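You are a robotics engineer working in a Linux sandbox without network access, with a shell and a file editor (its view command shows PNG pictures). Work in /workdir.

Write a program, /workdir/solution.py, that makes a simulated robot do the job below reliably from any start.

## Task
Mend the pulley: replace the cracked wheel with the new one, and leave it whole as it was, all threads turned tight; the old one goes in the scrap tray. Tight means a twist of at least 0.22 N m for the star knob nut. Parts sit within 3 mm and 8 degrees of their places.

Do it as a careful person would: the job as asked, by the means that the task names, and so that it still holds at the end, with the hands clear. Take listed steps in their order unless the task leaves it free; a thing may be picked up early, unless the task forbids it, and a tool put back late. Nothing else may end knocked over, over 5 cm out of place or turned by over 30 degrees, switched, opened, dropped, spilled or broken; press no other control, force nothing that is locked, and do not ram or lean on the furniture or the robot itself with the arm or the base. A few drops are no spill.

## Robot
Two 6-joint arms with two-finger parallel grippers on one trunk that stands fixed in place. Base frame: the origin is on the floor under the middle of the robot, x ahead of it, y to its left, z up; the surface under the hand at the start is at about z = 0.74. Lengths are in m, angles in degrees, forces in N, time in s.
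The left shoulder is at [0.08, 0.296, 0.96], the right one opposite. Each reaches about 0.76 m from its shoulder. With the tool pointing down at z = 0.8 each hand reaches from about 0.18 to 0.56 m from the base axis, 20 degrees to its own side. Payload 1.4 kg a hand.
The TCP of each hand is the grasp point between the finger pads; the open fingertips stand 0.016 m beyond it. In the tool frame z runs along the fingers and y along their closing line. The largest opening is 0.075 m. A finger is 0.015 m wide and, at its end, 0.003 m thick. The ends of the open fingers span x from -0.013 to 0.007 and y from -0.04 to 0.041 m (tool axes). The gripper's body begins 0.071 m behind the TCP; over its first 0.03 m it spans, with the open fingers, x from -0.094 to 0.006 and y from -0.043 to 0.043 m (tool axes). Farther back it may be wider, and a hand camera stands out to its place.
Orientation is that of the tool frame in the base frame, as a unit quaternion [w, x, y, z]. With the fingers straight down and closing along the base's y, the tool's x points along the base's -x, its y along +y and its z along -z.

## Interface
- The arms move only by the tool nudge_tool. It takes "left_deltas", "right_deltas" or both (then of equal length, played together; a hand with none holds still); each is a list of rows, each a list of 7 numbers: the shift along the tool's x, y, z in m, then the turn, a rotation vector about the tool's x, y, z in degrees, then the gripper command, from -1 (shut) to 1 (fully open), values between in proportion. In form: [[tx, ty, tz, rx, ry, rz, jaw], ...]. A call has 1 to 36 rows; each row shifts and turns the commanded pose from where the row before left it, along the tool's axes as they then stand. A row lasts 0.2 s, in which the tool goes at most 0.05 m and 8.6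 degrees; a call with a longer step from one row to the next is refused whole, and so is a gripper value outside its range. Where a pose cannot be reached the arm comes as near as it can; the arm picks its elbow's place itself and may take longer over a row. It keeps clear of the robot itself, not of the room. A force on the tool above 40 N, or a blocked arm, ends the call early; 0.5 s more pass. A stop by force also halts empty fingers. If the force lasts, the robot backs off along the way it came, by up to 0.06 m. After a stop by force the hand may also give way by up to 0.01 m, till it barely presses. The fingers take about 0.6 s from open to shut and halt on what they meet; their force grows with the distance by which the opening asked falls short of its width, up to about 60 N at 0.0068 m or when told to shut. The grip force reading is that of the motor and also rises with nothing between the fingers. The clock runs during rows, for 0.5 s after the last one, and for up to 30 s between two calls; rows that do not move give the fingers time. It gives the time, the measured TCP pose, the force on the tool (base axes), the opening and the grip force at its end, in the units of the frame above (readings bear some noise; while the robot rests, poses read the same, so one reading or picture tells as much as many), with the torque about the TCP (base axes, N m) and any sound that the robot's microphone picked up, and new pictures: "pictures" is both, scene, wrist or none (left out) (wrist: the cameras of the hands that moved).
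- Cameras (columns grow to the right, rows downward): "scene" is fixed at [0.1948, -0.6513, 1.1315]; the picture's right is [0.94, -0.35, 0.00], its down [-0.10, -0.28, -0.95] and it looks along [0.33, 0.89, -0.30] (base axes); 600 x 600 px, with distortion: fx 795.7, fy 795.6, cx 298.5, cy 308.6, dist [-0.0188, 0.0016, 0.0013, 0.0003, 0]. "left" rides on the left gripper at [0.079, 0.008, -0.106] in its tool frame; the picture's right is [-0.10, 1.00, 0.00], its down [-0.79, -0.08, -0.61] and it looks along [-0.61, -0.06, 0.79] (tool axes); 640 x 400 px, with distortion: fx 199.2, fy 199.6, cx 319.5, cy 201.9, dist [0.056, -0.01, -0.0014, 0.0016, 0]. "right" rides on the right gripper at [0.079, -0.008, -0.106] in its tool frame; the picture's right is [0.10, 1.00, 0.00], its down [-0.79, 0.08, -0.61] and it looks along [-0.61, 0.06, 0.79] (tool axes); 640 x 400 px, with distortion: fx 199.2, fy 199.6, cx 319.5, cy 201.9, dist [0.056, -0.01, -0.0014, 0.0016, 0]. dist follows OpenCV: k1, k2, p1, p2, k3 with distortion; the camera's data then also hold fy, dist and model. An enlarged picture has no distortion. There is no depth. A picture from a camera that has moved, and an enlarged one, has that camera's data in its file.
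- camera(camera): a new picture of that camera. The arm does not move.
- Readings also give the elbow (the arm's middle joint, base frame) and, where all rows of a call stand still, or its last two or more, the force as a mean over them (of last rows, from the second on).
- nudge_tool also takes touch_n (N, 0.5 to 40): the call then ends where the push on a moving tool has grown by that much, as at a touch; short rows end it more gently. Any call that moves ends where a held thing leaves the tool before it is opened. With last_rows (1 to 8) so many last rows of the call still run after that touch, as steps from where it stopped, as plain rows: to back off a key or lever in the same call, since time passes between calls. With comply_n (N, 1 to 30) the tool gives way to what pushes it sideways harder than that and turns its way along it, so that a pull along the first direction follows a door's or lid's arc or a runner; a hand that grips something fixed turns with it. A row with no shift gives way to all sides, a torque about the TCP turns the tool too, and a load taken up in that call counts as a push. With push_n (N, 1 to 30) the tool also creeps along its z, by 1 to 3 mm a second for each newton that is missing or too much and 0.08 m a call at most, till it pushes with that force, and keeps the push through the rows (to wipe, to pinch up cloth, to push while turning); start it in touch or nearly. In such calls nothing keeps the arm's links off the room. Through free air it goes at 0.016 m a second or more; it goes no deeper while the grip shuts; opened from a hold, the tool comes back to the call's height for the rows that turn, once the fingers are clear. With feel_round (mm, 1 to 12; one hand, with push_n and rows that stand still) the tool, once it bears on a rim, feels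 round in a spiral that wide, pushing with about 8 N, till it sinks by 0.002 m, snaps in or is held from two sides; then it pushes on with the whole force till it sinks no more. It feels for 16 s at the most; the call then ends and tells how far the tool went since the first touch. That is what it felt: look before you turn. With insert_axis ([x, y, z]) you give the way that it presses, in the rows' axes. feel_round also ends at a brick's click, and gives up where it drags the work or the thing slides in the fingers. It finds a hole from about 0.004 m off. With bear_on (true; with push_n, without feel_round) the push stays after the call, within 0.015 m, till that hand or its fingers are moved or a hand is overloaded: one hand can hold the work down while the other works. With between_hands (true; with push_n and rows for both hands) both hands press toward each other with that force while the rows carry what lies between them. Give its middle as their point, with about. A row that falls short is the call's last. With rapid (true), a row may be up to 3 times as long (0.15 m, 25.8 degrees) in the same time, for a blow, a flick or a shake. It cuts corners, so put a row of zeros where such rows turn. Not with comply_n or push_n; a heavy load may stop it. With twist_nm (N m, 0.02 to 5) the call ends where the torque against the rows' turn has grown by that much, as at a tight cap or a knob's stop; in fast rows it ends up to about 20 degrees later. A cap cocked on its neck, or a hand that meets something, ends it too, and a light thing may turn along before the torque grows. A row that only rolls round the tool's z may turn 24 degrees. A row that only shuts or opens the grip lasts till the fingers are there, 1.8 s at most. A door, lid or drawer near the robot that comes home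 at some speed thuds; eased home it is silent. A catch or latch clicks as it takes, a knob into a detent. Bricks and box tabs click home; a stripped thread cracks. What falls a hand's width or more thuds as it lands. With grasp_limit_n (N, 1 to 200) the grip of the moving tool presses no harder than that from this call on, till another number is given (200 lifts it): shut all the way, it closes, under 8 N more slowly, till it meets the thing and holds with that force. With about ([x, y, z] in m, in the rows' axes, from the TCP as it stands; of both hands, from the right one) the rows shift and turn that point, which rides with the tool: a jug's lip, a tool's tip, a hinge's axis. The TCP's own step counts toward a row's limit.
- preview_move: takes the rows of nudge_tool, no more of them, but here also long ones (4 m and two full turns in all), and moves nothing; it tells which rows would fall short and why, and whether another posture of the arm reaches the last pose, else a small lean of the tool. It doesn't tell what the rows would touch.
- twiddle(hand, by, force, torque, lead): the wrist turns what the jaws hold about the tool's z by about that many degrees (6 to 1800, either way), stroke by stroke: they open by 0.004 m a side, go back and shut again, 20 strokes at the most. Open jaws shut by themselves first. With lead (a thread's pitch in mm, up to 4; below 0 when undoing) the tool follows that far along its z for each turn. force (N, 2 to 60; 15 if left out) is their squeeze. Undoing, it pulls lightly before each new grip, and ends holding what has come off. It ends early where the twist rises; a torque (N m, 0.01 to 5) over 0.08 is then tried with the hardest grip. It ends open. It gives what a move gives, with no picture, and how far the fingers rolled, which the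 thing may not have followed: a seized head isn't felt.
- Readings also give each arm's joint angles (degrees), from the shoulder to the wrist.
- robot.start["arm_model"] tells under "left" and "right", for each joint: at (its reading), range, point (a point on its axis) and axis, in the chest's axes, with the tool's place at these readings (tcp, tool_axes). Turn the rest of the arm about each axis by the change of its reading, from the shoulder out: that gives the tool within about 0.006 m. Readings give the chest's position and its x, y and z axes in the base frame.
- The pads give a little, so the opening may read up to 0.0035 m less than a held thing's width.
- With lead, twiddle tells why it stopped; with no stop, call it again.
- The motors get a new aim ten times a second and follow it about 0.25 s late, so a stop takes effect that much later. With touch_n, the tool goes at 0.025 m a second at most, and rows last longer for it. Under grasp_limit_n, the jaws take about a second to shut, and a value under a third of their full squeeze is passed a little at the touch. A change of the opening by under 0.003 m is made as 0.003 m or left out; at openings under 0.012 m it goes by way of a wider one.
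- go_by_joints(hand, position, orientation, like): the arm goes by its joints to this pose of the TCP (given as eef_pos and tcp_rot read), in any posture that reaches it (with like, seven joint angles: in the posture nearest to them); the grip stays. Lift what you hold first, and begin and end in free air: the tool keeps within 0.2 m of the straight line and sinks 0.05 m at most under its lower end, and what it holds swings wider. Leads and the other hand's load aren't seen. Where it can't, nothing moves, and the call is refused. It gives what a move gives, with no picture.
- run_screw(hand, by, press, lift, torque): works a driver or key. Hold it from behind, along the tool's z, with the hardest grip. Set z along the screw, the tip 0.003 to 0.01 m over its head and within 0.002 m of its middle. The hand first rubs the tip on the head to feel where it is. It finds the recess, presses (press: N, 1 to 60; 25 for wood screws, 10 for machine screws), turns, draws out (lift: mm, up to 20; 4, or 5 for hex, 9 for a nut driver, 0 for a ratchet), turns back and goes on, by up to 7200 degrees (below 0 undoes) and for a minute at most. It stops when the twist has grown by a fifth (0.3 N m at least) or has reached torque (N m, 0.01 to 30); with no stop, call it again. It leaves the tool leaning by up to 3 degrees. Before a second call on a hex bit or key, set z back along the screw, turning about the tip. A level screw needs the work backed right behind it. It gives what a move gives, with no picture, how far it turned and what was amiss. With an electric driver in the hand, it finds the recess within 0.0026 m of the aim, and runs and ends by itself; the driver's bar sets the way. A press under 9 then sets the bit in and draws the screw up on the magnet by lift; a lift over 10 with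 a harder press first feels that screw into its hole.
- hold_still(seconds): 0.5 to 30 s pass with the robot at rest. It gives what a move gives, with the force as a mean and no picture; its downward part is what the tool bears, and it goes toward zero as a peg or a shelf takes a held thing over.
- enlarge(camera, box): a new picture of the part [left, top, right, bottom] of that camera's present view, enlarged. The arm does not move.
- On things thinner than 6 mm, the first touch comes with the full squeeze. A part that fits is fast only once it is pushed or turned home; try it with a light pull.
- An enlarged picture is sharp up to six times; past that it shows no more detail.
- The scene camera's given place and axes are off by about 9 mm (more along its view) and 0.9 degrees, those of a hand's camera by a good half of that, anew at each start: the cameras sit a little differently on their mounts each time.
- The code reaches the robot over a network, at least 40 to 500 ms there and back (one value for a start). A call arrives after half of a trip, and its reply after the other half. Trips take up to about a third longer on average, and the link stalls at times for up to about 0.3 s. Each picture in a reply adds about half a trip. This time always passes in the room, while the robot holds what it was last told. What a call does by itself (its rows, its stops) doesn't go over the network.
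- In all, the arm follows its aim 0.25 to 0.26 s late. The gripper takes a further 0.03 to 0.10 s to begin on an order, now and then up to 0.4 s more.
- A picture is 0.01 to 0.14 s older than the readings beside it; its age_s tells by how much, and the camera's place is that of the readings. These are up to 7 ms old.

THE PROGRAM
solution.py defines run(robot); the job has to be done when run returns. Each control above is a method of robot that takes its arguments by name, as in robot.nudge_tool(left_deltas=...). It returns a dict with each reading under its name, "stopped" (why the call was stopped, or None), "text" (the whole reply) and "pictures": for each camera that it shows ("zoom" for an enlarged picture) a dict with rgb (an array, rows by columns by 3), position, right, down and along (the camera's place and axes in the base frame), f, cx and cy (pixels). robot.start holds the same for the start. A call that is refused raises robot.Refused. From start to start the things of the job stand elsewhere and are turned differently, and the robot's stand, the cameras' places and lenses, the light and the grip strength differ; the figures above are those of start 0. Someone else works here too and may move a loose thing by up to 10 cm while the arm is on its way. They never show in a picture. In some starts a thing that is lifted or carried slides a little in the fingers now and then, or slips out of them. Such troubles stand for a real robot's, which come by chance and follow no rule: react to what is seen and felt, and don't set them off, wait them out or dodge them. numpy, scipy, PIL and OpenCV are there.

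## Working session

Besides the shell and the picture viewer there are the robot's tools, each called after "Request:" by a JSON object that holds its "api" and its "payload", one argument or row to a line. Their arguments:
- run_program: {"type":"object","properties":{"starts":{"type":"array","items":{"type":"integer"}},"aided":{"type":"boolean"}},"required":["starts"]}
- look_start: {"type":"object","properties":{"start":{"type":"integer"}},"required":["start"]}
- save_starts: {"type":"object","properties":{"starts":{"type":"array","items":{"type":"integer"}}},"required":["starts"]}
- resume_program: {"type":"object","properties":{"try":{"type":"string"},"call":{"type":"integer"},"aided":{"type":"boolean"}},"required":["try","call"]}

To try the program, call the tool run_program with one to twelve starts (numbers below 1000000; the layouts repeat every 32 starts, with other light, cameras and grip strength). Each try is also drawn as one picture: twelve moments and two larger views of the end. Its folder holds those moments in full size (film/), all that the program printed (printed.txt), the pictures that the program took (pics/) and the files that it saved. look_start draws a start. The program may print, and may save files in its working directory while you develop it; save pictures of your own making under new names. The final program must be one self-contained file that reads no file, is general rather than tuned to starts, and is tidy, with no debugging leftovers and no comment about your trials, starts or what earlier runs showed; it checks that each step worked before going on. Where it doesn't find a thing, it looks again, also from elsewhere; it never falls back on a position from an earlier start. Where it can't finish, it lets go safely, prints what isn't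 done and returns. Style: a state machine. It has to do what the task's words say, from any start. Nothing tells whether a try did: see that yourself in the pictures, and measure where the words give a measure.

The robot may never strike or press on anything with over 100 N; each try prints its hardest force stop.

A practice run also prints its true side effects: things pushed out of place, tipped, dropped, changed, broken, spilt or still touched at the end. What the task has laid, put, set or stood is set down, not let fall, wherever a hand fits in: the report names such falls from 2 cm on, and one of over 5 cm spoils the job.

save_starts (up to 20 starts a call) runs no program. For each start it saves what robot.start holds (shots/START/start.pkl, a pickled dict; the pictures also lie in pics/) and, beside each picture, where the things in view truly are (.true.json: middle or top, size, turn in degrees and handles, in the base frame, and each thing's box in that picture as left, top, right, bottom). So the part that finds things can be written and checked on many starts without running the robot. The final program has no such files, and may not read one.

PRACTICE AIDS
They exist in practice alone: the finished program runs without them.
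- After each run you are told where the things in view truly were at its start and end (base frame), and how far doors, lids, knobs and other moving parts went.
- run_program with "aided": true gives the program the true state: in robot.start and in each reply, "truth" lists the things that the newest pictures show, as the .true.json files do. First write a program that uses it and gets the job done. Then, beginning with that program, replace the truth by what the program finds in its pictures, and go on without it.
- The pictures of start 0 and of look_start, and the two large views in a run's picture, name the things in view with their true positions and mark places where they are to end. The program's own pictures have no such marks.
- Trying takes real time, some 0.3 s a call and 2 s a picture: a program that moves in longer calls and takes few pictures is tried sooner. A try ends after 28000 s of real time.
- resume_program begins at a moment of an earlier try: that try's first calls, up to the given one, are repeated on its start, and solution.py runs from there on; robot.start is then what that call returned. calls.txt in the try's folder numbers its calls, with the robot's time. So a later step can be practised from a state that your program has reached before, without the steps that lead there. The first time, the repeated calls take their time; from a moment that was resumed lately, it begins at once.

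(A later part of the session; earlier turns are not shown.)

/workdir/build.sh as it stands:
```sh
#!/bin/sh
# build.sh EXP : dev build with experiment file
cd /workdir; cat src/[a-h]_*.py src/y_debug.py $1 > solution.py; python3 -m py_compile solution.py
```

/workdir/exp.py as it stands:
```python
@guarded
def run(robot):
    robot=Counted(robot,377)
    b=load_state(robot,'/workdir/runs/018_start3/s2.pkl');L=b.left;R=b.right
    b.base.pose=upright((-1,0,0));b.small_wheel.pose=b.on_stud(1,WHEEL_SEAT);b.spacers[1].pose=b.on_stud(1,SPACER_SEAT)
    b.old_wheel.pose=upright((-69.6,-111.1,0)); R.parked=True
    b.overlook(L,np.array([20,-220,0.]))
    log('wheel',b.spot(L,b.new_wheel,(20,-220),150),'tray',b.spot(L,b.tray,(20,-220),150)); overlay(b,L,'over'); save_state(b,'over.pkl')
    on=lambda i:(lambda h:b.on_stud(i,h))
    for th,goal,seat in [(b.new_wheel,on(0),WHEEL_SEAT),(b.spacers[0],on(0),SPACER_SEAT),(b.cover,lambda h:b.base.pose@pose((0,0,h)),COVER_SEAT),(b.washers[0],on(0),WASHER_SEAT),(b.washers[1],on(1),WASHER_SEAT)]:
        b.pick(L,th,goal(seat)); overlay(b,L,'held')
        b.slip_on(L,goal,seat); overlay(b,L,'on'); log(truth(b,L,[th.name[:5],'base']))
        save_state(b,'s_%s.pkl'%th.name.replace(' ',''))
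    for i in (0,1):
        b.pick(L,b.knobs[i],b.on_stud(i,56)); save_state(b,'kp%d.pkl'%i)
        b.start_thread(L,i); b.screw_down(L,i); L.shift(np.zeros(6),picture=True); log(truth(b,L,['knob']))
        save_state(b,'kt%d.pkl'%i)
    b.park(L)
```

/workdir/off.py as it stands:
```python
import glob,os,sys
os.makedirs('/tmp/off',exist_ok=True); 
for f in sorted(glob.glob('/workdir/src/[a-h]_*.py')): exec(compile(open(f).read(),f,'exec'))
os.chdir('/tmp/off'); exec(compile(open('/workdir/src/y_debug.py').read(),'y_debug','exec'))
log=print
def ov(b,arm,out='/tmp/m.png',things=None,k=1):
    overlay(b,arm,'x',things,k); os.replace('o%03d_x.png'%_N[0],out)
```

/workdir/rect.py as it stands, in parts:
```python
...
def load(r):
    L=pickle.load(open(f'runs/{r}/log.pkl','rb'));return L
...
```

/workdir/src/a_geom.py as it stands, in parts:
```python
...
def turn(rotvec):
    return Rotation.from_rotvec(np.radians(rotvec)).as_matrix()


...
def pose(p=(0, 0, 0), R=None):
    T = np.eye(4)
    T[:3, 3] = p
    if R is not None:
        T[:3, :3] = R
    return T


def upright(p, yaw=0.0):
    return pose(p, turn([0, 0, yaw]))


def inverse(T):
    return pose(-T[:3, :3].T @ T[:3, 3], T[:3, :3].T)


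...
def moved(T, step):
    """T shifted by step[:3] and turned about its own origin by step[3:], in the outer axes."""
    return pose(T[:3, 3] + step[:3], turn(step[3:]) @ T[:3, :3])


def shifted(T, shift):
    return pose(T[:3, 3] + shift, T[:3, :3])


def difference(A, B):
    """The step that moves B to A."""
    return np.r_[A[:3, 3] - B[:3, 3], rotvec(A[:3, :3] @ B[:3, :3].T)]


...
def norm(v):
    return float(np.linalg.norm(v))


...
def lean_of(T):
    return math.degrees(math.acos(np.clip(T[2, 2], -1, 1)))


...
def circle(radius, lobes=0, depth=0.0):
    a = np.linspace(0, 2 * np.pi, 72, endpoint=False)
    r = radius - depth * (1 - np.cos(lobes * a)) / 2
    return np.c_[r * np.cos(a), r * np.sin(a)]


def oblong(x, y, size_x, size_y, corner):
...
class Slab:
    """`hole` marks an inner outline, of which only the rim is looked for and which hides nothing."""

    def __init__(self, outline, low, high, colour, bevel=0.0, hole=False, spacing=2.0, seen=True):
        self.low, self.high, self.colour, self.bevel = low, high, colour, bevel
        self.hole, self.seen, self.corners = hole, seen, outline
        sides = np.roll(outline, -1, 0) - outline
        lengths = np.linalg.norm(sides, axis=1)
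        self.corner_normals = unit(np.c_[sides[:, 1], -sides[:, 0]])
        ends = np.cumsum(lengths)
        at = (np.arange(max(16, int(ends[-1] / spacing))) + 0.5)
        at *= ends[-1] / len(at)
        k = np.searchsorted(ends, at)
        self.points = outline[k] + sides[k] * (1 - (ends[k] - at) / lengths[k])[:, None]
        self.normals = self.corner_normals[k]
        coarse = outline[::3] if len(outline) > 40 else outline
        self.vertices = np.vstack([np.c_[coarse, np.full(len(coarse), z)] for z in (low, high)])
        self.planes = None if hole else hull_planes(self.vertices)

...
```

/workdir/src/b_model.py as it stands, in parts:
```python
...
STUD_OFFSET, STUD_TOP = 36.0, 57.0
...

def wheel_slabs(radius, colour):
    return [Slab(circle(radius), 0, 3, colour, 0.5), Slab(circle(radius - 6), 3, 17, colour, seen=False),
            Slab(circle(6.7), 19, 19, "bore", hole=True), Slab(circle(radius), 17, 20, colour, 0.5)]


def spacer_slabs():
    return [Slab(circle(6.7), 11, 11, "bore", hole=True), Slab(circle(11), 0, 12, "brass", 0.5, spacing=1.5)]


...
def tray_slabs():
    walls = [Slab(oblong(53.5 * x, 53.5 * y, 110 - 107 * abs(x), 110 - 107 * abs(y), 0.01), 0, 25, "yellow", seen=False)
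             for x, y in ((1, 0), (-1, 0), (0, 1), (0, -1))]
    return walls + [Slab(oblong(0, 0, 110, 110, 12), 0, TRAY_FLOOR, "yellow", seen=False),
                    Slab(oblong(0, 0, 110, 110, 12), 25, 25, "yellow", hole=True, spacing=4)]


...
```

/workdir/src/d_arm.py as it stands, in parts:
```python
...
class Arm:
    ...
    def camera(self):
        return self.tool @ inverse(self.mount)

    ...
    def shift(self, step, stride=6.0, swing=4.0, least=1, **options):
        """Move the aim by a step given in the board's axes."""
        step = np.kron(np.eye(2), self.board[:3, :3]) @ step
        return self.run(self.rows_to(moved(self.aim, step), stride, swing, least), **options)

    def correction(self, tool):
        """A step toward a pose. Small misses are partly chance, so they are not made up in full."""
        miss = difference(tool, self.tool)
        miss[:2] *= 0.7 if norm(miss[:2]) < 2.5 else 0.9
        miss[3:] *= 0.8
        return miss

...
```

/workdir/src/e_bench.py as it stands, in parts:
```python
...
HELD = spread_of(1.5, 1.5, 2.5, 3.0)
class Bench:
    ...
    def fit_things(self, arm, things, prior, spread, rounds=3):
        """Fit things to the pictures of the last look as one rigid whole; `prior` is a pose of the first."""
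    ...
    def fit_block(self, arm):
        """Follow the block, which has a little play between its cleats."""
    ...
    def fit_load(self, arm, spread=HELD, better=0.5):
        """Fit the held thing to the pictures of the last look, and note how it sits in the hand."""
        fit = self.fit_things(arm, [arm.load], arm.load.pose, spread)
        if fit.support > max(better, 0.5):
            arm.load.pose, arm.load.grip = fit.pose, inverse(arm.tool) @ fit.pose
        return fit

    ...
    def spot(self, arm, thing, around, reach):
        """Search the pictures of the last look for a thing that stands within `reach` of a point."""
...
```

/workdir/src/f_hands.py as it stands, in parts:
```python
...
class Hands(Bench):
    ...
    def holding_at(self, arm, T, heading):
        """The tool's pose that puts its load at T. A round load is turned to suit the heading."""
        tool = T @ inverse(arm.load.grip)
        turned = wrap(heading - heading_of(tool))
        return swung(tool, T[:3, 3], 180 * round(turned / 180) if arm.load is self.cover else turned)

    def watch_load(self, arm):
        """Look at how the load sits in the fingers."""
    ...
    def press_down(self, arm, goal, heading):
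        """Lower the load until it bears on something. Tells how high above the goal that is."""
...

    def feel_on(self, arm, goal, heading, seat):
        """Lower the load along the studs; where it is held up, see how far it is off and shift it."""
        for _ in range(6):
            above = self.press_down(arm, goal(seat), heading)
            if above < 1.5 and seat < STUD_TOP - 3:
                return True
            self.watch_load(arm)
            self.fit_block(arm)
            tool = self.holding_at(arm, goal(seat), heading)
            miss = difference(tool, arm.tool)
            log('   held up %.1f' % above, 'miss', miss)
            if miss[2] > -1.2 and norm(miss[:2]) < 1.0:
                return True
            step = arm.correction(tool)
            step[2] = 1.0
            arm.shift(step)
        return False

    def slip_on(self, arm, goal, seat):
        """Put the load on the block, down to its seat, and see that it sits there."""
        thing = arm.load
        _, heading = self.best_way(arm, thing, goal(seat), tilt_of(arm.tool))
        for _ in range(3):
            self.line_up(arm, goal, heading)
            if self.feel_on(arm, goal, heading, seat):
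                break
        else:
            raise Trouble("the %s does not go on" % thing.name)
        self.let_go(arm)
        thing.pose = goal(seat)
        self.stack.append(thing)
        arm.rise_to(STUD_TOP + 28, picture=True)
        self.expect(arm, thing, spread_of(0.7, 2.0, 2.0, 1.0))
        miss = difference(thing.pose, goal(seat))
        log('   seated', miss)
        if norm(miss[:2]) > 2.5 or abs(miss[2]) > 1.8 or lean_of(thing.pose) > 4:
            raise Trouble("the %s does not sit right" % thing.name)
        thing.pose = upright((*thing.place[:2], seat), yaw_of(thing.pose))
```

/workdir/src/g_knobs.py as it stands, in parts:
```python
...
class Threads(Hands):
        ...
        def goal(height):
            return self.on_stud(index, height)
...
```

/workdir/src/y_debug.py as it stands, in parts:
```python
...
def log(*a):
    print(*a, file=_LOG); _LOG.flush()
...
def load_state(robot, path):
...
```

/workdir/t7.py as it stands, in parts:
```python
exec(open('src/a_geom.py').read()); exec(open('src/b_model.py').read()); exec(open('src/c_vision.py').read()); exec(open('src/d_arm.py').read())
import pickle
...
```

View /tmp/m.png

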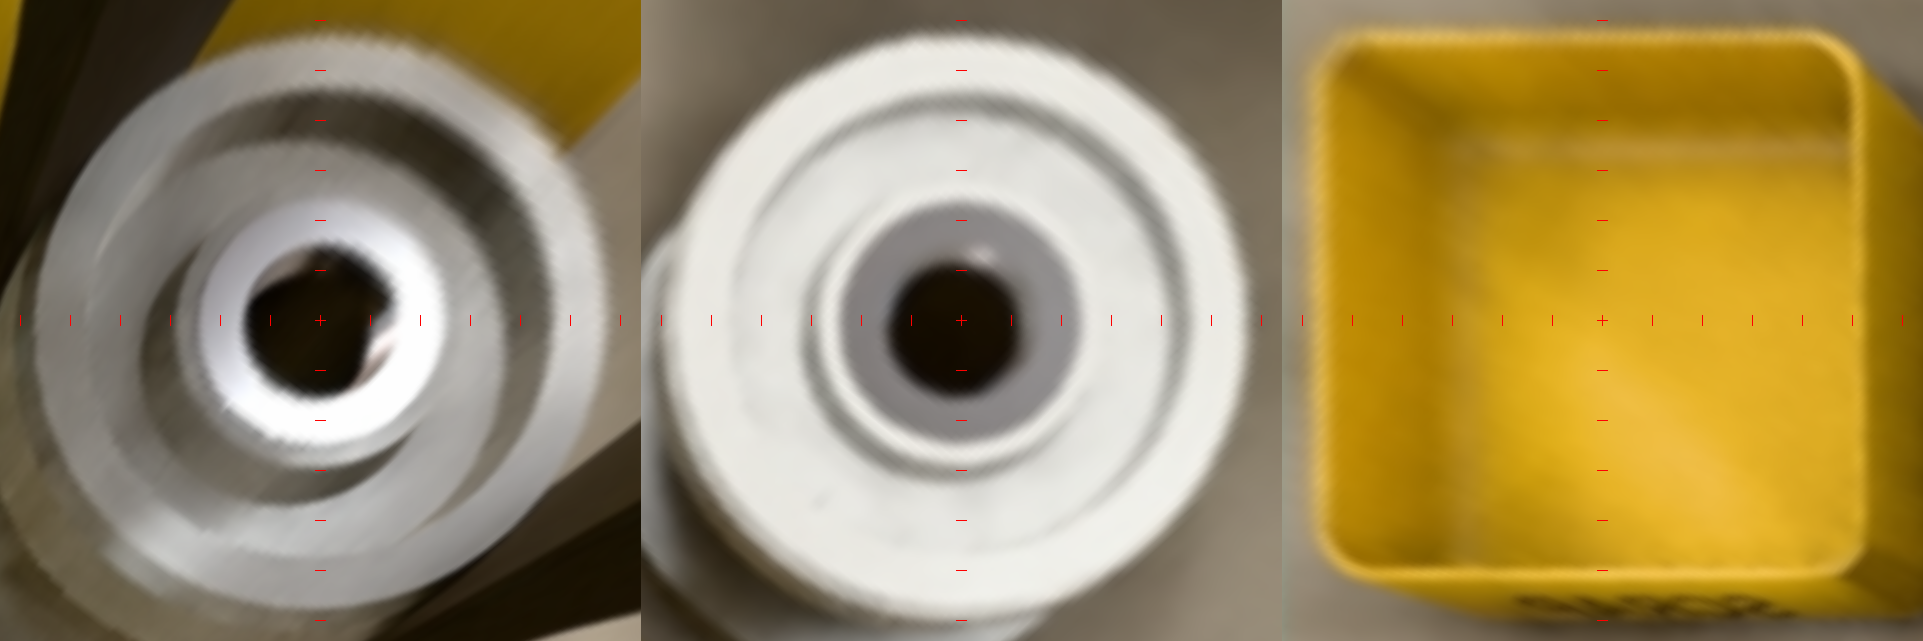

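```bash
cd /workdir && python3 - <<'EOF'
import re
p='src/a_geom.py';s=open(p).read()
s=s.replace('''    """`hole` marks an inner outline, of which only the rim is looked for and which hides nothing."""

    def __init__(self, outline, low, high, colour, bevel=0.0, hole=False, spacing=2.0, seen=True):''','''    """`hole` marks an inner outline, of which only the rim is looked for. Holes and hollow slabs hide nothing."""

    def __init__(self, outline, low, high, colour, bevel=0.0, hole=False, spacing=2.0, seen=True, hollow=False):''')
s=s.replace("self.planes = None if hole else hull_planes","self.planes = None if hole or hollow else hull_planes")
open(p,'w').write(s)
p='src/b_model.py';s=open(p).read()
s=s.replace('''    return [Slab(circle(radius), 0, 3, colour, 0.5), Slab(circle(radius - 6), 3, 17, colour, seen=False),
            Slab(circle(6.7), 19, 19, "bore", hole=True), Slab(circle(radius), 17, 20, colour, 0.5)]''','''    return [Slab(circle(radius), 0, 3, colour, 0.5, spacing=3.5), Slab(circle(radius - 6), 3, 17, colour, seen=False),
            Slab(circle(6.7), 19, 19, "bore", hole=True, spacing=1.5), Slab(circle(12.2), 20, 20, "steel", hole=True),
            Slab(circle(radius), 17, 20, colour, 0.5, spacing=2.5)]''')
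s=s.replace('''Slab(oblong(0, 0, 110, 110, 12), 25, 25, "yellow", hole=True, spacing=4)]''','''Slab(oblong(0, 0, 109.4, 109.4, 12), 0, 25, "yellow", 0.5, spacing=4, hollow=True)]''')
open(p,'w').write(s)
EOF
cat > t21.py <<'EOF'
exec(open('/workdir/off.py').read())
b=load_state(None,'/workdir/runs/019_start3/exc.pkl');L=b.left
f=b.fit_load(L);print(f.support,f.count,f.pose[:3,3])
b=load_state(None,'/workdir/runs/019_start3/over.pkl');L=b.left
print(b.spot(L,b.tray,(20,-220),150),b.spot(L,b.new_wheel,(20,-220),150))
ov(b,L)
EOF
python3 t21.py | grep -v colour; ./build.sh exp.py
```

```text
0.6314285714285715 350 [ -17.39 -166.52   15.97]
      candidate scrap tray 0.91 (np.int64(8), np.int64(-288), np.float64(89.48928405706062)) 0.80 252 [   7.21 -289.14   -0.12]
      candidate scrap tray 0.77 (np.int64(2), np.int64(-265), np.float64(3.085837381277952)) 0.32 252 [   3.47 -264.19    0.01]
      candidate scrap tray 0.57 (np.int64(-12), np.int64(-266), np.float64(0.0)) 0.21 250 [ -15.08 -265.43   -0.42]
      candidate scrap tray 0.41 (np.int64(3), np.int64(-242), np.float64(3.085837381277952)) 0.31 218 [   5.01 -242.08    0.17]
      candidate scrap tray 0.95 (np.int64(8), np.int64(-290), np.float64(89.48928405706062)) 0.80 252 [   7.25 -289.21   -0.16]
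      candidate scrap tray 0.77 (np.int64(4), np.int64(-263), np.float64(0.0)) 0.43 234 [   6.77 -260.23    0.18]
      candidate scrap tray 0.59 (np.int64(-12), np.int64(-290), np.float64(3.085837381277952)) 0.48 252 [ -15.09 -289.6    -0.41]
      candidate scrap tray 0.58 (np.int64(-12), np.int64(-262), np.float64(0.0)) 0.33 234 [ -14.51 -259.67   -0.61]
      candidate new wheel 0.98 (np.int64(-20), np.int64(-165), np.float64(0.0)) 0.84 384 [ -19.58 -165.54   -0.64]
      candidate new wheel 0.81 (np.int64(-27), np.int64(-158), np.float64(0.0)) 0.85 384 [ -19.67 -165.46   -0.52]
      candidate new wheel 0.98 (np.int64(-20), np.int64(-165), np.float64(0.0)) 0.84 384 [ -19.58 -165.54   -0.64]
      candidate new wheel 0.85 (np.int64(-27), np.int64(-158), np.float64(0.0)) 0.85 384 [ -19.67 -165.46   -0.52]
True True
```

Request:
{"api": "resume_program", "payload": {
  "try": "018_start3",
  "call": 377,
  "aided": true
}}

```text
start 3: the program ran to its end; ended at 782 s after 126 calls; force stops 0; side effects: pb wheel is still touched; picture: runs/020_start3/film.png
truly, at the start (base frame, m): small black wheel middle [0.505, 0.034, 0.768], turned -90.0 degrees; new wheel middle [0.485, -0.095, 0.759], turned -90.0 degrees; pulley block cover middle [0.505, 0.07, 0.793], turned -90.0 degrees; thick washer middle [0.505, 0.106, 0.798], turned -90.0 degrees; thick washer middle [0.505, 0.034, 0.798], turned -90.0 degrees; star knob nut middle [0.505, 0.106, 0.81], turned -90.0 degrees; star knob nut middle [0.505, 0.034, 0.81], turned -90.0 degrees; cracked wheel middle [0.505, 0.106, 0.768], turned -90.0 degrees; scrap top [0.515, -0.22, 0.753], turned -90.0 degrees; pulley block base middle [0.505, 0.07, 0.778], turned -90.0 degrees; scrap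 tray middle [0.515, -0.22, 0.761], turned -90.0 degrees; pulley project board middle [0.55, 0.07, 0.749], turned -90.0 degrees
truly, at the end (base frame, m): small black wheel middle [0.505, 0.033, 0.768], turned -90.0 degrees; new wheel middle [0.509, 0.105, 0.801], turned -72.0 degrees; pulley block cover middle [0.505, 0.289, 0.761], turned -90.0 degrees; brass spacer middle [0.429, 0.022, 0.755], turned -106.0 degrees; thick washer middle [0.43, 0.13, 0.751], turned -97.0 degrees; brass spacer middle [0.505, 0.033, 0.784], turned -90.0 degrees; thick washer middle [0.428, 0.077, 0.751], turned -91.0 degrees; star knob nut middle [0.43, 0.24, 0.759], turned -26.0 degrees; star knob nut middle [0.427, 0.187, 0.759], turned -38.0 degrees; cracked wheel middle [0.435, -0.041, 0.759], turned -86.0 degrees; scrap top [0.515, -0.22, 0.753], turned -90.0 degrees; pulley block base middle [0.506, 0.069, 0.778], turned -90.0 degrees; pulley project board middle [0.55, 0.07, 0.749], turned -90.0 degrees; scrap tray middle [0.515, -0.22, 0.761], turned -90.0 degrees; pulley block leaflet middle [0.846, 0.038, 0.873], turned -90.0 degrees
EXC Trouble('the new wheel does not go on')
```

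```bash
cd /workdir && grep -v -e colour -e candidate runs/020_start3/log.txt | head -120; ls runs/020_start3
```

```text
   (look 0.87 377 [-1.38 -1.07 -1.25  0.33  0.08 -0.32] )
wheel True tray True
STATE over.pkl call 380
pick new wheel left merit 9.6 heading -43 tilt 30
   sight new wheel 0.75 362 [ -19.42 -165.86   -0.58] lean 0.9
   sight new wheel 0.71 348 [ -19.03 -166.13   -0.59] lean 0.7
   sight new wheel 0.61 336 [ -18.53 -166.95   -0.64] lean 0.5
   at [ 0.3  -0.03  0.12  0.04 -0.07  0.06] F [-4.5  3.8  3.8]
   gap 56.4
   load 0.66 348 [ -21.38 -166.32    9.3 ] change [-0.84  0.63  0.24  0.1  -0.15 -0.  ]
STATE weak1.pkl call 405
STATE weak2.pkl call 405
   load 0.55 356 [-6.63 39.05 73.49] change [-1.95  1.    0.52 -0.68 -1.63  0.01]
   load 0.64 358 [-2.63 37.6  65.27] change [-1.83  1.07  0.8   0.3   0.74  0.  ]
   down [ 0.9  35.12 57.09] F [ 0.4  0.4 -0.2] strain [ 0.93 -7.84  0.79]
   down [-1.21 35.71 50.79] F [-4.8  2.4  1.3] strain [ 2.39 -7.24 -0.21]
   down [ 0.   35.02 43.88] F [-0.7  0.4  0.1] strain [ 0.92 -7.93 -1.41]
   down [ 0.12 35.34 41.57] F [-1.4  1.1  3.1] strain [ 0.72 -6.65 -7.11]
   down [ 0.21 35.22 40.93] F [-1.9  1.4  9.5] strain [ -0.17  -6.67 -14.51]
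   load 0.61 358 [-0.7  35.08 42.5 ] change [-0.4   0.2   0.18  0.05  0.26  0.  ]
   held up 31.9 miss [ -0.08   0.64 -33.49   0.27  -0.04   0.24]
STATE weak3.pkl call 424
STATE weak4.pkl call 424
   load 0.60 358 [-0.53 35.05 42.5 ] change [ 0.04 -0.01 -0.03  0.03  0.01  0.  ]
   held up 33.6 miss [ -0.09   0.6  -33.5    0.24  -0.03   0.24]
STATE weak5.pkl call 427
   load 0.61 358 [-0.43 35.13 42.46] change [-0.09  0.04  0.04  0.01  0.02  0.  ]
   held up 32.8 miss [ -0.09   0.57 -33.46   0.17   0.13  -0.02]
STATE weak6.pkl call 430
   load 0.61 358 [-0.46 35.11 42.53] change [-0.07  0.02  0.03  0.01  0.02  0.  ]
   held up 33.6 miss [  0.02   0.55 -33.53   0.15   0.12  -0.02]
STATE weak7.pkl call 433
   load 0.60 358 [-0.26 35.04 42.48] change [ 0.16 -0.04 -0.07 -0.02 -0.05  0.  ]
   held up 33.5 miss [ -0.13   0.6  -33.48   0.15   0.17  -0.04]
   down [-0.09 35.16 41.95] F [-1.5  0.4  8.2] strain [ -1.01  -4.37 -17.51]
   load 0.62 358 [-0.24 35.15 42.5 ] change [-0.11  0.08  0.05  0.03  0.05  0.  ]
   held up 33.0 miss [ -0.09   0.47 -33.49   0.06   0.08  -0.01]
   load 0.62 358 [-3.02 37.69 69.44] change [-0.09 -0.15 -0.05 -0.04  0.12 -0.  ]
STATE weak8.pkl call 447
   load 0.59 358 [ 0.72 37.04 62.56] change [ 0.34 -0.01 -0.1   0.01 -0.15 -0.  ]
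   down [ 0.46 36.16 53.15] F [ 0.5 -0.1 -0.5] strain [ 1.34 -7.2  -3.  ]
   down [ 0.14 35.81 44.81] F [-0.3 -0.4  0.1] strain [ 1.47 -6.73 -2.7 ]
   down [ 0.16 35.42 41.51] F [-1.4  1.4  3.1] strain [ 1.14 -6.54 -7.4 ]
   down [ 0.39 34.94 41.08] F [-1.4  0.3  8.7] strain [  0.2   -6.85 -15.  ]
   load 0.61 358 [ 0.25 35.54 42.44] change [-0.08  0.09  0.06  0.11  0.07 -0.  ]
   held up 32.1 miss [ -0.48   0.05 -33.45  -0.     0.13  -0.01]
   load 0.61 360 [ 0.4  35.51 42.43] change [ 0.07 -0.04 -0.05 -0.03  0.01  0.  ]
   held up 33.6 miss [ -0.53   0.08 -33.43   0.03   0.13  -0.01]
   load 0.60 358 [ 0.56 35.52 42.44] change [ 0.04  0.03 -0.01  0.01 -0.04 -0.  ]
   held up 33.1 miss [ -0.57   0.07 -33.44   0.1    0.39  -0.02]
   down [ 0.23 35.02 41.52] F [-8.   3.5  8.1] strain [ -1.42  -7.39 -19.4 ]
   load 0.61 358 [ 0.57 35.58 42.42] change [-0.12  0.05  0.06  0.07  0.03 -0.  ]
   held up 32.5 miss [ -0.51   0.03 -33.42   0.03   0.28  -0.01]
   load 0.62 360 [ 0.64 35.55 42.45] change [ 0.06 -0.02 -0.02 -0.01 -0.01 -0.  ]
   held up 33.6 miss [ -0.51   0.07 -33.45   0.01   0.29  -0.06]
   load 0.63 358 [ 0.6  35.59 42.49] change [-0.07  0.03  0.03  0.    0.04 -0.  ]
   held up 33.5 miss [ -0.45   0.03 -33.49  -0.     0.22  -0.05]
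   load 0.49 354 [ 2.83 34.04 69.03] change [ 3.97 -2.16 -1.52  0.24 -2.1  -0.  ]
   load 0.56 358 [-0.4  35.79 64.63] change [ 0.09 -0.23 -0.17 -0.21  0.21 -0.  ]
   down [ 0.02 37.57 51.04] F [ 2.  -0.7 -0.7] strain [ 2.76 -5.76 -1.37]
   down [ 0.3  37.   42.25] F [-0.8  0.5  0.3] strain [ 2.44 -6.71 -0.47]
   down [ 0.5  36.9  40.89] F [-0.6  1.1  5.6] strain [ 2.57 -6.55 -7.17]
   load 0.60 358 [ 0.74 37.12 42.56] change [-0.22  0.28  0.19  0.16 -0.01 -0.  ]
   held up 31.9 miss [ -0.7   -1.39 -33.55  -0.2    0.01  -0.22]
   down [ 0.89 36.42 41.52] F [-3.3  1.7  8.2] strain [  1.4   -8.17 -13.37]
   load 0.60 356 [ 1.24 36.95 42.44] change [ 0.16  0.01 -0.05 -0.05 -0.01  0.  ]
   held up 32.5 miss [ -0.95  -1.3  -33.42  -0.06   0.35   0.17]
   load 0.60 358 [ 1.11 36.97 42.57] change [-0.05  0.06  0.03  0.05  0.02 -0.  ]
   held up 33.8 miss [ -0.79  -1.32 -33.56  -0.12   0.32   0.05]
   load 0.61 358 [ 0.93 36.65 42.54] change [-0.13 -0.02  0.03  0.03  0.01  0.  ]
   held up 33.5 miss [ -0.65  -1.03 -33.53   0.03   0.24  -0.24]
   down [ 1.11 36.5  41.86] F [-3.4  2.7  9.1] strain [ -0.24  -9.83 -18.47]
   load 0.59 360 [ 1.1  36.55 42.49] change [ 0.11  0.01 -0.03 -0.03 -0.02  0.  ]
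   held up 32.8 miss [ -0.79  -0.93 -33.48   0.05   0.32  -0.2 ]
   load 0.62 356 [ 0.93 36.56 42.56] change [-0.14  0.05  0.06  0.01  0.04  0.  ]
   held up 33.2 miss [ -0.63  -0.92 -33.54   0.07   0.29  -0.18]
Traceback (most recent call last):
  File "solution.py", line 1561, in run
    try: f(robot)
         ~^^^^^^^
  File "solution.py", line 1588, in run
    b.slip_on(L,goal,seat); overlay(b,L,'on'); log(truth(b,L,[th.name[:5],'base']))
    ~~~~~~~~~^^^^^^^^^^^^^
  File "solution.py", line 1328, in slip_on
    raise Trouble("the %s does not go on" % thing.name)
<run_path>.Trouble: the new wheel does not go on

STATE exc.pkl call 503
calls.txt
exc.pkl
film
film.png
log.txt
o001_over.png
o002_held.png
o003_exc.png
over.pkl
pics
printed.txt
solution.py
weak1.args
weak1.pkl
weak2.args
weak2.pkl
weak3.args
weak3.pkl
weak4.args
weak4.pkl
weak5.args
weak5.pkl
weak6.args
weak6.pkl
weak7.args
weak7.pkl
weak8.args
weak8.pkl
```

```bash
cd /workdir && cat > t21.py <<'EOF'
exec(open('/workdir/off.py').read())
b=load_state(None,'/workdir/runs/020_start3/exc.pkl');L=b.left
print(b.base.pose[:3,3],L.load.pose[:3,3],L.load.grip, L.board)
b.views=b.views[1:]
ov(b,L,k=2)
EOF
python3 t21.py
```

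```text
[ 0.21 -0.35  0.02] [ 0.68 36.51 42.48] [[-0.63  0.59 -0.5   7.78]
 [ 0.68  0.73  0.    0.27]
 [ 0.36 -0.34 -0.87 13.8 ]
 [ 0.    0.    0.    1.  ]] [[  1.     0.     0.   521.29]
 [  0.     1.     0.    52.15]
 [  0.     0.     1.   749.  ]
 [  0.     0.     0.     1.  ]]
```

View /tmp/m.png

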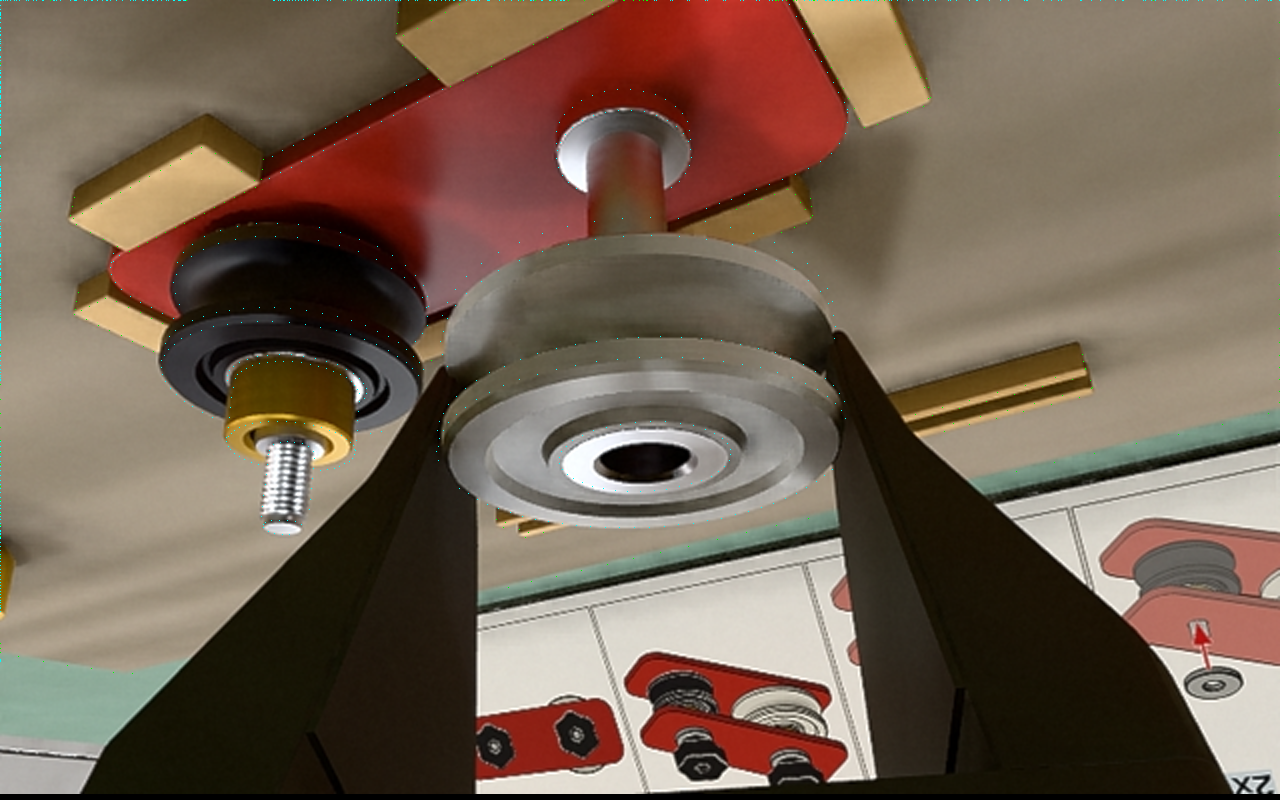

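```bash
cd /workdir && python3 -c "
import json
d=json.load(open('shots/3/pics/000_left.true.json')) if __import__('os').path.exists('shots/3/pics/000_left.true.json') else None
import glob;print(glob.glob('shots/3/**/*.true.json',recursive=True))
for f in glob.glob('shots/3/**/*.true.json',recursive=True)[:1]:
    d=json.load(open(f))
    for t in (d['things'] if isinstance(d,dict) else d): print(t)
" | cut -c1-260
cat > t21.py <<'EOF'
exec(open('/workdir/off.py').read())
b=load_state(None,'/workdir/runs/020_start3/exc.pkl');L=b.left
b.views=b.views[1:]
ims=[]
for p in (None,(3.7,35.0,42.0)):
    if p: L.load.pose=upright(p); L.load.grip=inverse(L.tool)@L.load.pose
    ov(b,L,k=4,things=[L.load]); im=cv2.imread('/tmp/m.png')[400:1100,840:1740]
    m=((im[...,0]==255)&(im[...,1]==255)&(im[...,2]==0)).astype(np.uint8); im[cv2.dilate(m,np.ones((2,2)))>0]=(0,0,255)
    ims.append(im)
cv2.imwrite('/tmp/m.png',np.hstack(ims))
print(L.camera[:3,3],lean_of(L.load.pose))
EOF
python3 t21.py
```

```text
['shots/3/pics/000_scene.true.json', 'shots/3/pics/000_right.true.json', 'shots/3/pics/000_left.true.json']
{'name': 'small black wheel', 'centre': [0.505, 0.034, 0.768], 'size': [0.046, 0.045, 0.02], 'yaw': -90.0, 'tilt': 0, 'foot_top_z': [0.758, 0.778], 'box': [264, 350, 302, 376]}
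{'name': 'new wheel', 'centre': [0.485, -0.095, 0.759], 'size': [0.058, 0.057, 0.02], 'yaw': -90.0, 'tilt': 0, 'foot_top_z': [0.749, 0.769], 'box': [308, 406, 359, 453]}
{'name': 'pulley block cover', 'centre': [0.505, 0.07, 0.793], 'size': [0.14, 0.048, 0.005], 'yaw': -90.0, 'tilt': 0, 'foot_top_z': [0.791, 0.796], 'box': [225, 302, 311, 363]}
{'name': 'thick washer', 'centre': [0.505, 0.106, 0.798], 'size': [0.026, 0.025, 0.004], 'yaw': -90.0, 'tilt': 0, 'foot_top_z': [0.796, 0.8], 'box': [241, 310, 262, 319]}
{'name': 'thick washer', 'centre': [0.505, 0.034, 0.798], 'size': [0.026, 0.025, 0.004], 'yaw': -90.0, 'tilt': 0, 'foot_top_z': [0.796, 0.8], 'box': [272, 339, 294, 347]}
{'name': 'star knob nut', 'centre': [0.505, 0.106, 0.81], 'size': [0.036, 0.036, 0.021], 'yaw': -90.0, 'tilt': 0, 'foot_top_z': [0.8, 0.821], 'box': [238, 290, 264, 315]}
{'name': 'star knob nut', 'centre': [0.505, 0.034, 0.81], 'size': [0.036, 0.036, 0.021], 'yaw': -90.0, 'tilt': 0, 'foot_top_z': [0.8, 0.821], 'box': [269, 316, 297, 343]}
{'name': 'cracked wheel', 'centre': [0.505, 0.106, 0.768], 'size': [0.058, 0.057, 0.02], 'yaw': -90.0, 'tilt': 0, 'foot_top_z': [0.758, 0.778], 'box': [230, 320, 263, 350]}
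{'name': 'scrap', 'top': [0.515, -0.22, 0.753], 'size': [0.104, 0.104], 'yaw': -90.0}
{'name': 'pulley block base', 'centre': [0.505, 0.07, 0.778], 'size': [0.14, 0.048, 0.057], 'yaw': -90.0, 'tilt': 0, 'foot_top_z': [0.749, 0.806], 'box': [227, 330, 311, 389]}
{'name': 'scrap tray', 'centre': [0.515, -0.22, 0.761], 'size': [0.11, 0.11, 0.025], 'yaw': -90.0, 'tilt': 0, 'foot_top_z': [0.749, 0.774], 'box': [359, 427, 502, 546]}
{'name': 'pulley project board', 'centre': [0.55, 0.07, 0.749], 'size': [0.78, 0.32, 0.019], 'yaw': -90.0, 'tilt': 0, 'foot_top_z': [0.74, 0.759], 'box': [71, 204, 610, 620]}
[-113.3    99.97  119.67] 0.0
```

View /tmp/m.png

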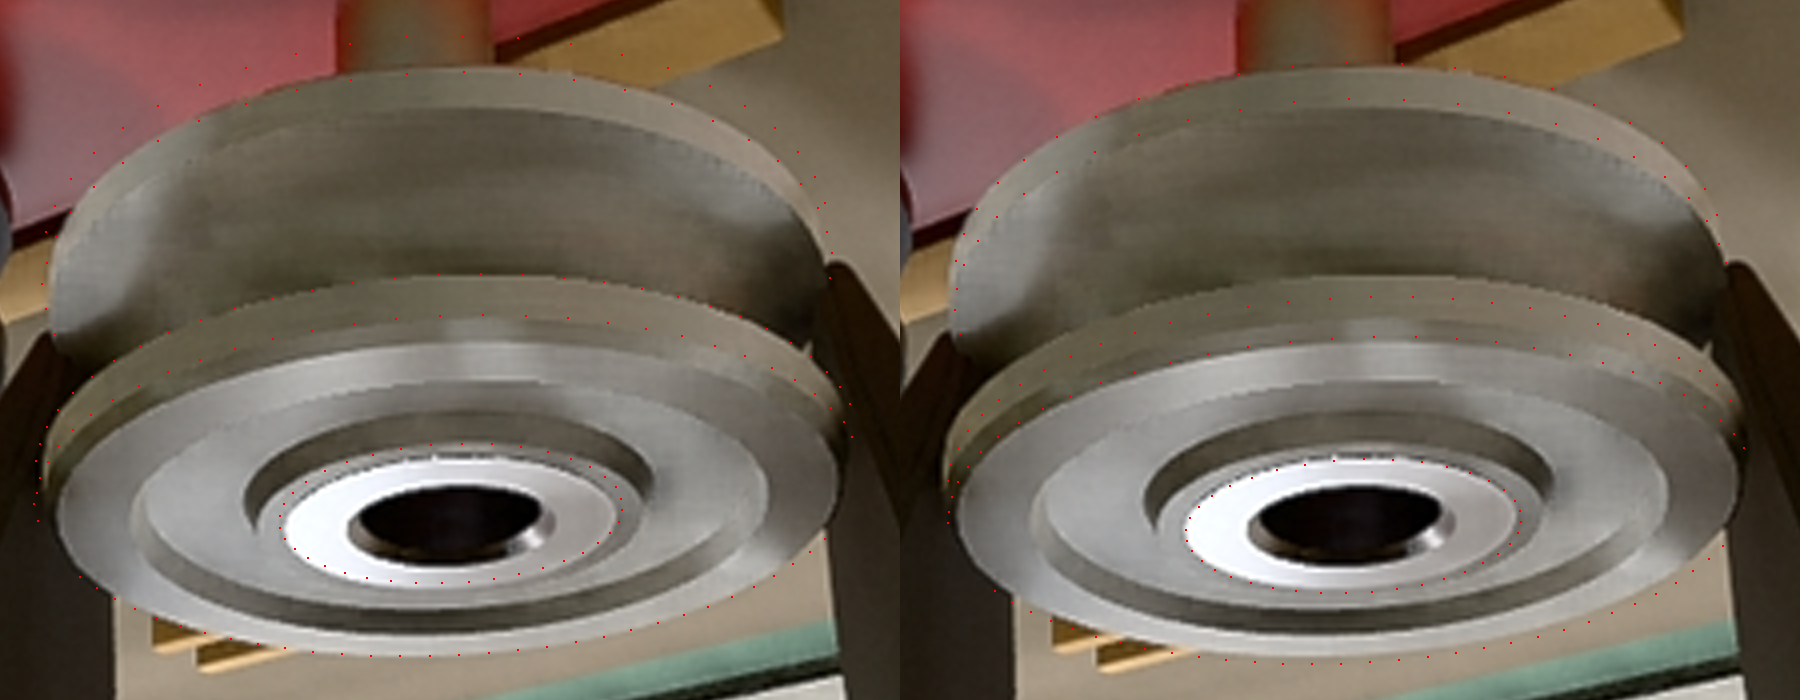

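```bash
cd /workdir && python3 - <<'EOF'
p='src/b_model.py';s=open(p).read()
a=s.index('def wheel_slabs');b=s.index('def spacer_slabs')
s=s[:a]+'''def ring(radius, height, colour, spacing=2.0):
    return Slab(circle(radius), height, height, colour, hole=True, spacing=spacing)


def wheel_slabs(radius, colour):
    return [Slab(circle(radius - 1), 0, 1, colour, spacing=3.5), Slab(circle(radius), 1, 4, colour, spacing=3.5),
            Slab(circle(radius - 6), 4, 16, colour, seen=False), Slab(circle(radius), 16, 19, colour, spacing=3.5),
            Slab(circle(radius - 1.4), 19, 19.6, colour, seen=False), ring(7.7, 20, "bore"), ring(12.2, 20, "steel"),
            ring(radius * 0.8, 20, "bore", 3.5), ring(radius - 1, 20, colour, 2.5)]


'''+s[b:]
open(p,'w').write(s)
EOF
cat > t21.py <<'EOF'
exec(open('/workdir/off.py').read())
rng=np.random.default_rng(1)
for f,p in (('020_start3/exc.pkl',(3.7,35.0,42.0)),('020_start3/weak1.pkl',None),('020_start3/weak3.pkl',None),('020_start3/weak8.pkl',None),('019_start3/exc.pkl',None)):
    b=load_state(None,'/workdir/runs/'+f);L=b.left
    T=upright(p) if p else L.load.pose
    print(f,T[:3,3])
    for k in range(4):
        fit=b.fit_things(L,[L.load],moved(T,np.r_[rng.normal(size=3)*1.2,rng.normal(size=2)*1.5,0]),HELD)
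        print('   %.2f %d'%(fit.support,fit.count),fit.pose[:3,3],fit.pose[:2,2]*57.3,'sd',np.sqrt(np.diag(fit.spread))[:5],'grip',(inverse(L.tool)@fit.pose)[:3,3])
    if p:
        b.views=b.views[1:];L.load.pose=fit.pose; L.load.grip=inverse(L.tool)@L.load.pose
        ov(b,L,k=4,things=[L.load]); im=cv2.imread('/tmp/m.png')[400:1100,840:1740]
        m=((im[...,0]==255)&(im[...,1]==255)&(im[...,2]==0)).astype(np.uint8); im[cv2.dilate(m,np.ones((3,3)))>0]=(0,0,255)
        cv2.imwrite('/tmp/m2.png',im)
EOF
python3 t21.py
```

```text
020_start3/exc.pkl [ 3.7 35.  42. ]
   0.68 552 [ 3.09 35.1  41.83] [ 0.33 -0.18] sd [0.27 0.18 0.14 0.18 0.16] grip [ 5.71 -0.01 15.75]
   0.68 552 [ 3.12 35.08 41.81] [ 0.32 -0.18] sd [0.27 0.18 0.14 0.18 0.16] grip [ 5.68 -0.02 15.78]
   0.68 552 [ 3.11 35.09 41.82] [ 0.32 -0.19] sd [0.27 0.18 0.14 0.18 0.16] grip [ 5.7  -0.01 15.76]
   0.68 552 [ 3.14 35.07 41.8 ] [ 0.31 -0.17] sd [0.27 0.18 0.14 0.18 0.16] grip [ 5.67 -0.02 15.8 ]
020_start3/weak1.pkl [-4.68 38.04 72.97]
   0.67 550 [-5.94 38.7  73.53] [0.22 0.17] sd [0.27 0.17 0.14 0.18 0.18] grip [ 5.44 -0.05 16.04]
   0.67 550 [-6.04 38.75 73.57] [0.27 0.16] sd [0.27 0.17 0.14 0.18 0.18] grip [ 5.52 -0.05 15.94]
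   0.67 548 [-5.82 38.63 73.46] [0.2 0.2] sd [0.27 0.17 0.14 0.18 0.18] grip [ 5.35 -0.07 16.17]
   0.67 548 [-5.86 38.65 73.48] [0.22 0.2 ] sd [0.27 0.17 0.14 0.18 0.18] grip [ 5.38 -0.07 16.13]
020_start3/weak3.pkl [-0.58 35.06 42.53]
   0.69 546 [ 1.56 33.85 42.  ] [0.49 0.02] sd [0.27 0.18 0.14 0.18 0.17] grip [ 5.68 -0.02 15.75]
   0.69 546 [ 1.6  33.83 41.98] [0.47 0.01] sd [0.27 0.18 0.14 0.18 0.17] grip [ 5.65 -0.02 15.79]
   0.69 546 [ 1.62 33.81 41.97] [0.47 0.04] sd [0.27 0.18 0.14 0.18 0.17] grip [ 5.63 -0.03 15.81]
   0.69 546 [ 1.53 33.87 42.01] [0.5  0.01] sd [0.27 0.18 0.14 0.18 0.17] grip [ 5.7  -0.02 15.72]
020_start3/weak8.pkl [ 0.39 37.06 62.66]
   0.70 548 [ 2.82 35.88 62.08] [ 0.12 -0.19] sd [0.27 0.18 0.14 0.18 0.16] grip [ 5.69 -0.03 15.77]
   0.69 546 [ 2.74 35.93 62.12] [ 0.15 -0.2 ] sd [0.27 0.18 0.14 0.18 0.17] grip [ 5.75 -0.02 15.68]
   0.70 548 [ 2.88 35.86 62.05] [ 0.1  -0.19] sd [0.27 0.18 0.14 0.18 0.16] grip [ 5.64 -0.03 15.82]
   0.70 548 [ 2.89 35.85 62.04] [ 0.1  -0.18] sd [0.27 0.18 0.14 0.18 0.16] grip [ 5.63 -0.04 15.84]
019_start3/exc.pkl [ -17.63 -166.41   16.08]
   0.75 546 [ -18.15 -165.73   16.37] [-0.17 -0.38] sd [0.21 0.23 0.14 0.17 0.17] grip [ 4.39  0.05 16.4 ]
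   0.75 546 [ -18.16 -165.72   16.37] [-0.17 -0.38] sd [0.21 0.23 0.14 0.17 0.17] grip [ 4.4   0.05 16.39]
   0.75 546 [ -18.18 -165.69   16.39] [-0.16 -0.39] sd [0.21 0.23 0.14 0.17 0.17] grip [ 4.42  0.05 16.36]
   0.75 546 [ -18.26 -165.62   16.43] [-0.13 -0.4 ] sd [0.21 0.23 0.14 0.17 0.17] grip [ 4.49  0.05 16.27]
```

View /tmp/m2.png

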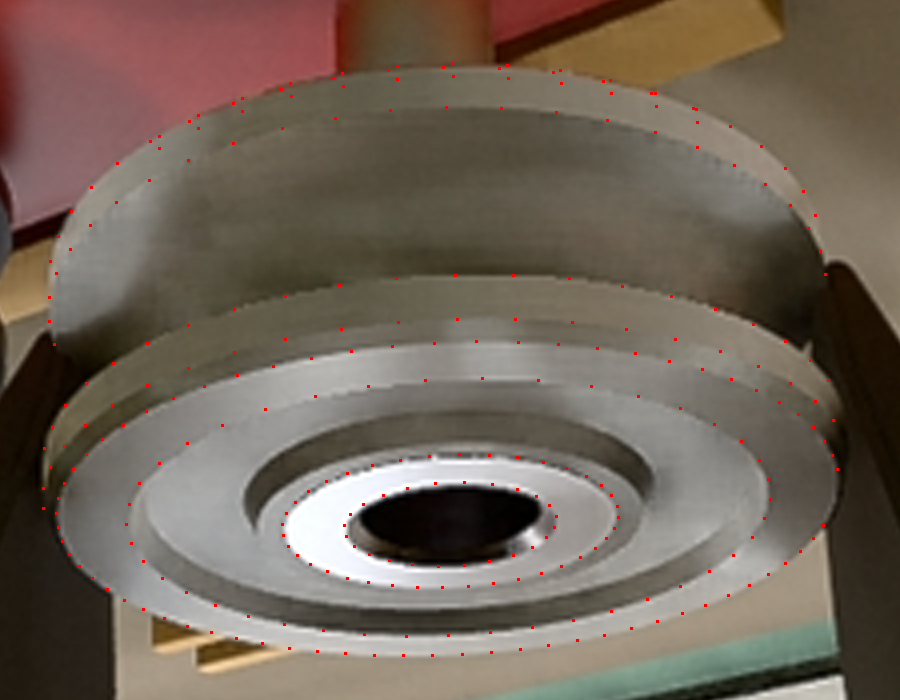

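```bash
cd /workdir && python3 - <<'EOF'
p='src/f_hands.py';s=open(p).read()
a=s.index('    def feel_on');b=s.index('    def slip_on')
s=s[:a]+'''    def feel_on(self, arm, goal, heading, seat):
        """Lower the load along the studs. Where it is held up, see how far it is off, and feel about for the hole."""
        trials = [(0, 0), (0, 0), (1.2, 0), (-1.2, 0), (0, 1.0), (0, -1.0), (2.2, 0), (-2.2, 0)]
        aside = np.zeros(3)
        for _ in range(14):
            above = self.press_down(arm, shifted(goal(seat), aside), heading)
            if above < 1.5 and seat < STUD_TOP - 3:
                return True
            self.watch_load(arm)
            self.fit_block(arm)
            miss = difference(self.holding_at(arm, shifted(goal(seat), aside), heading), arm.tool)
            log('   held up %.1f' % above, 'miss', miss, 'aside', aside)
            if miss[2] > -1.2 and norm(miss[:2] - aside[:2]) < 1.0:
                return True
            if norm(miss[:2]) < 0.7:
                if not trials:
                    break
                aside = turn([0, 0, heading]) @ (*trials.pop(0), 0)
            step = arm.correction(self.holding_at(arm, shifted(goal(seat), aside), heading))
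            step[2] = 1.0
            arm.shift(step)
        return False

'''+s[b:]
s=s.replace("trials = [(0, 0), (0, 0), (1.2","trials = [(0, 0), (1.2")
open(p,'w').write(s)
EOF
./build.sh exp.py
```

```text
(no output)
```

Request:
{"api": "resume_program", "payload": {
  "try": "018_start3",
  "call": 377,
  "aided": true
}}

```text
start 3: the program ran to its end; ended at 1236 s after 553 calls; force stops 0; side effects: pb base is still touched; pb knob is still touched; picture: runs/021_start3/film.png
truly, at the start (base frame, m): small black wheel middle [0.505, 0.034, 0.768], turned -90.0 degrees; new wheel middle [0.485, -0.095, 0.759], turned -90.0 degrees; pulley block cover middle [0.505, 0.07, 0.793], turned -90.0 degrees; thick washer middle [0.505, 0.106, 0.798], turned -90.0 degrees; thick washer middle [0.505, 0.034, 0.798], turned -90.0 degrees; star knob nut middle [0.505, 0.106, 0.81], turned -90.0 degrees; star knob nut middle [0.505, 0.034, 0.81], turned -90.0 degrees; cracked wheel middle [0.505, 0.106, 0.768], turned -90.0 degrees; scrap top [0.515, -0.22, 0.753], turned -90.0 degrees; pulley block base middle [0.505, 0.07, 0.778], turned -90.0 degrees; scrap tray middle [0.515, -0.22, 0.761], turned -90.0 degrees; pulley project board middle [0.55, 0.07, 0.749], turned -90.0 degrees
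truly, at the end (base frame, m): small black wheel middle [0.504, 0.053, 0.773], turned -80.0 degrees; new wheel middle [0.492, 0.123, 0.777], turned -59.0 degrees; pulley block cover middle [0.502, 0.086, 0.8], turned -80.0 degrees; brass spacer middle [0.494, 0.122, 0.793], turned -86.0 degrees; thick washer middle [0.496, 0.122, 0.807], turned -117.0 degrees; brass spacer middle [0.506, 0.051, 0.788], turned -80.0 degrees; thick washer middle [0.509, 0.051, 0.802], turned -95.0 degrees; star knob nut middle [0.503, 0.105, 0.822], turned -21.0 degrees; star knob nut middle [0.426, 0.187, 0.759], turned -38.0 degrees; cracked wheel middle [0.435, -0.041, 0.759], turned -86.0 degrees; scrap top [0.515, -0.22, 0.753], turned -90.0 degrees; pulley block base middle [0.499, 0.087, 0.784], turned -80.0 degrees; pulley project board middle [0.55, 0.07, 0.749], turned -90.0 degrees; scrap tray middle [0.515, -0.22, 0.761], turned -90.0 degrees; pulley block leaflet middle [0.846, 0.038, 0.873], turned -90.0 degrees
EXC Trouble('the knob 1 does not take the thread')
```

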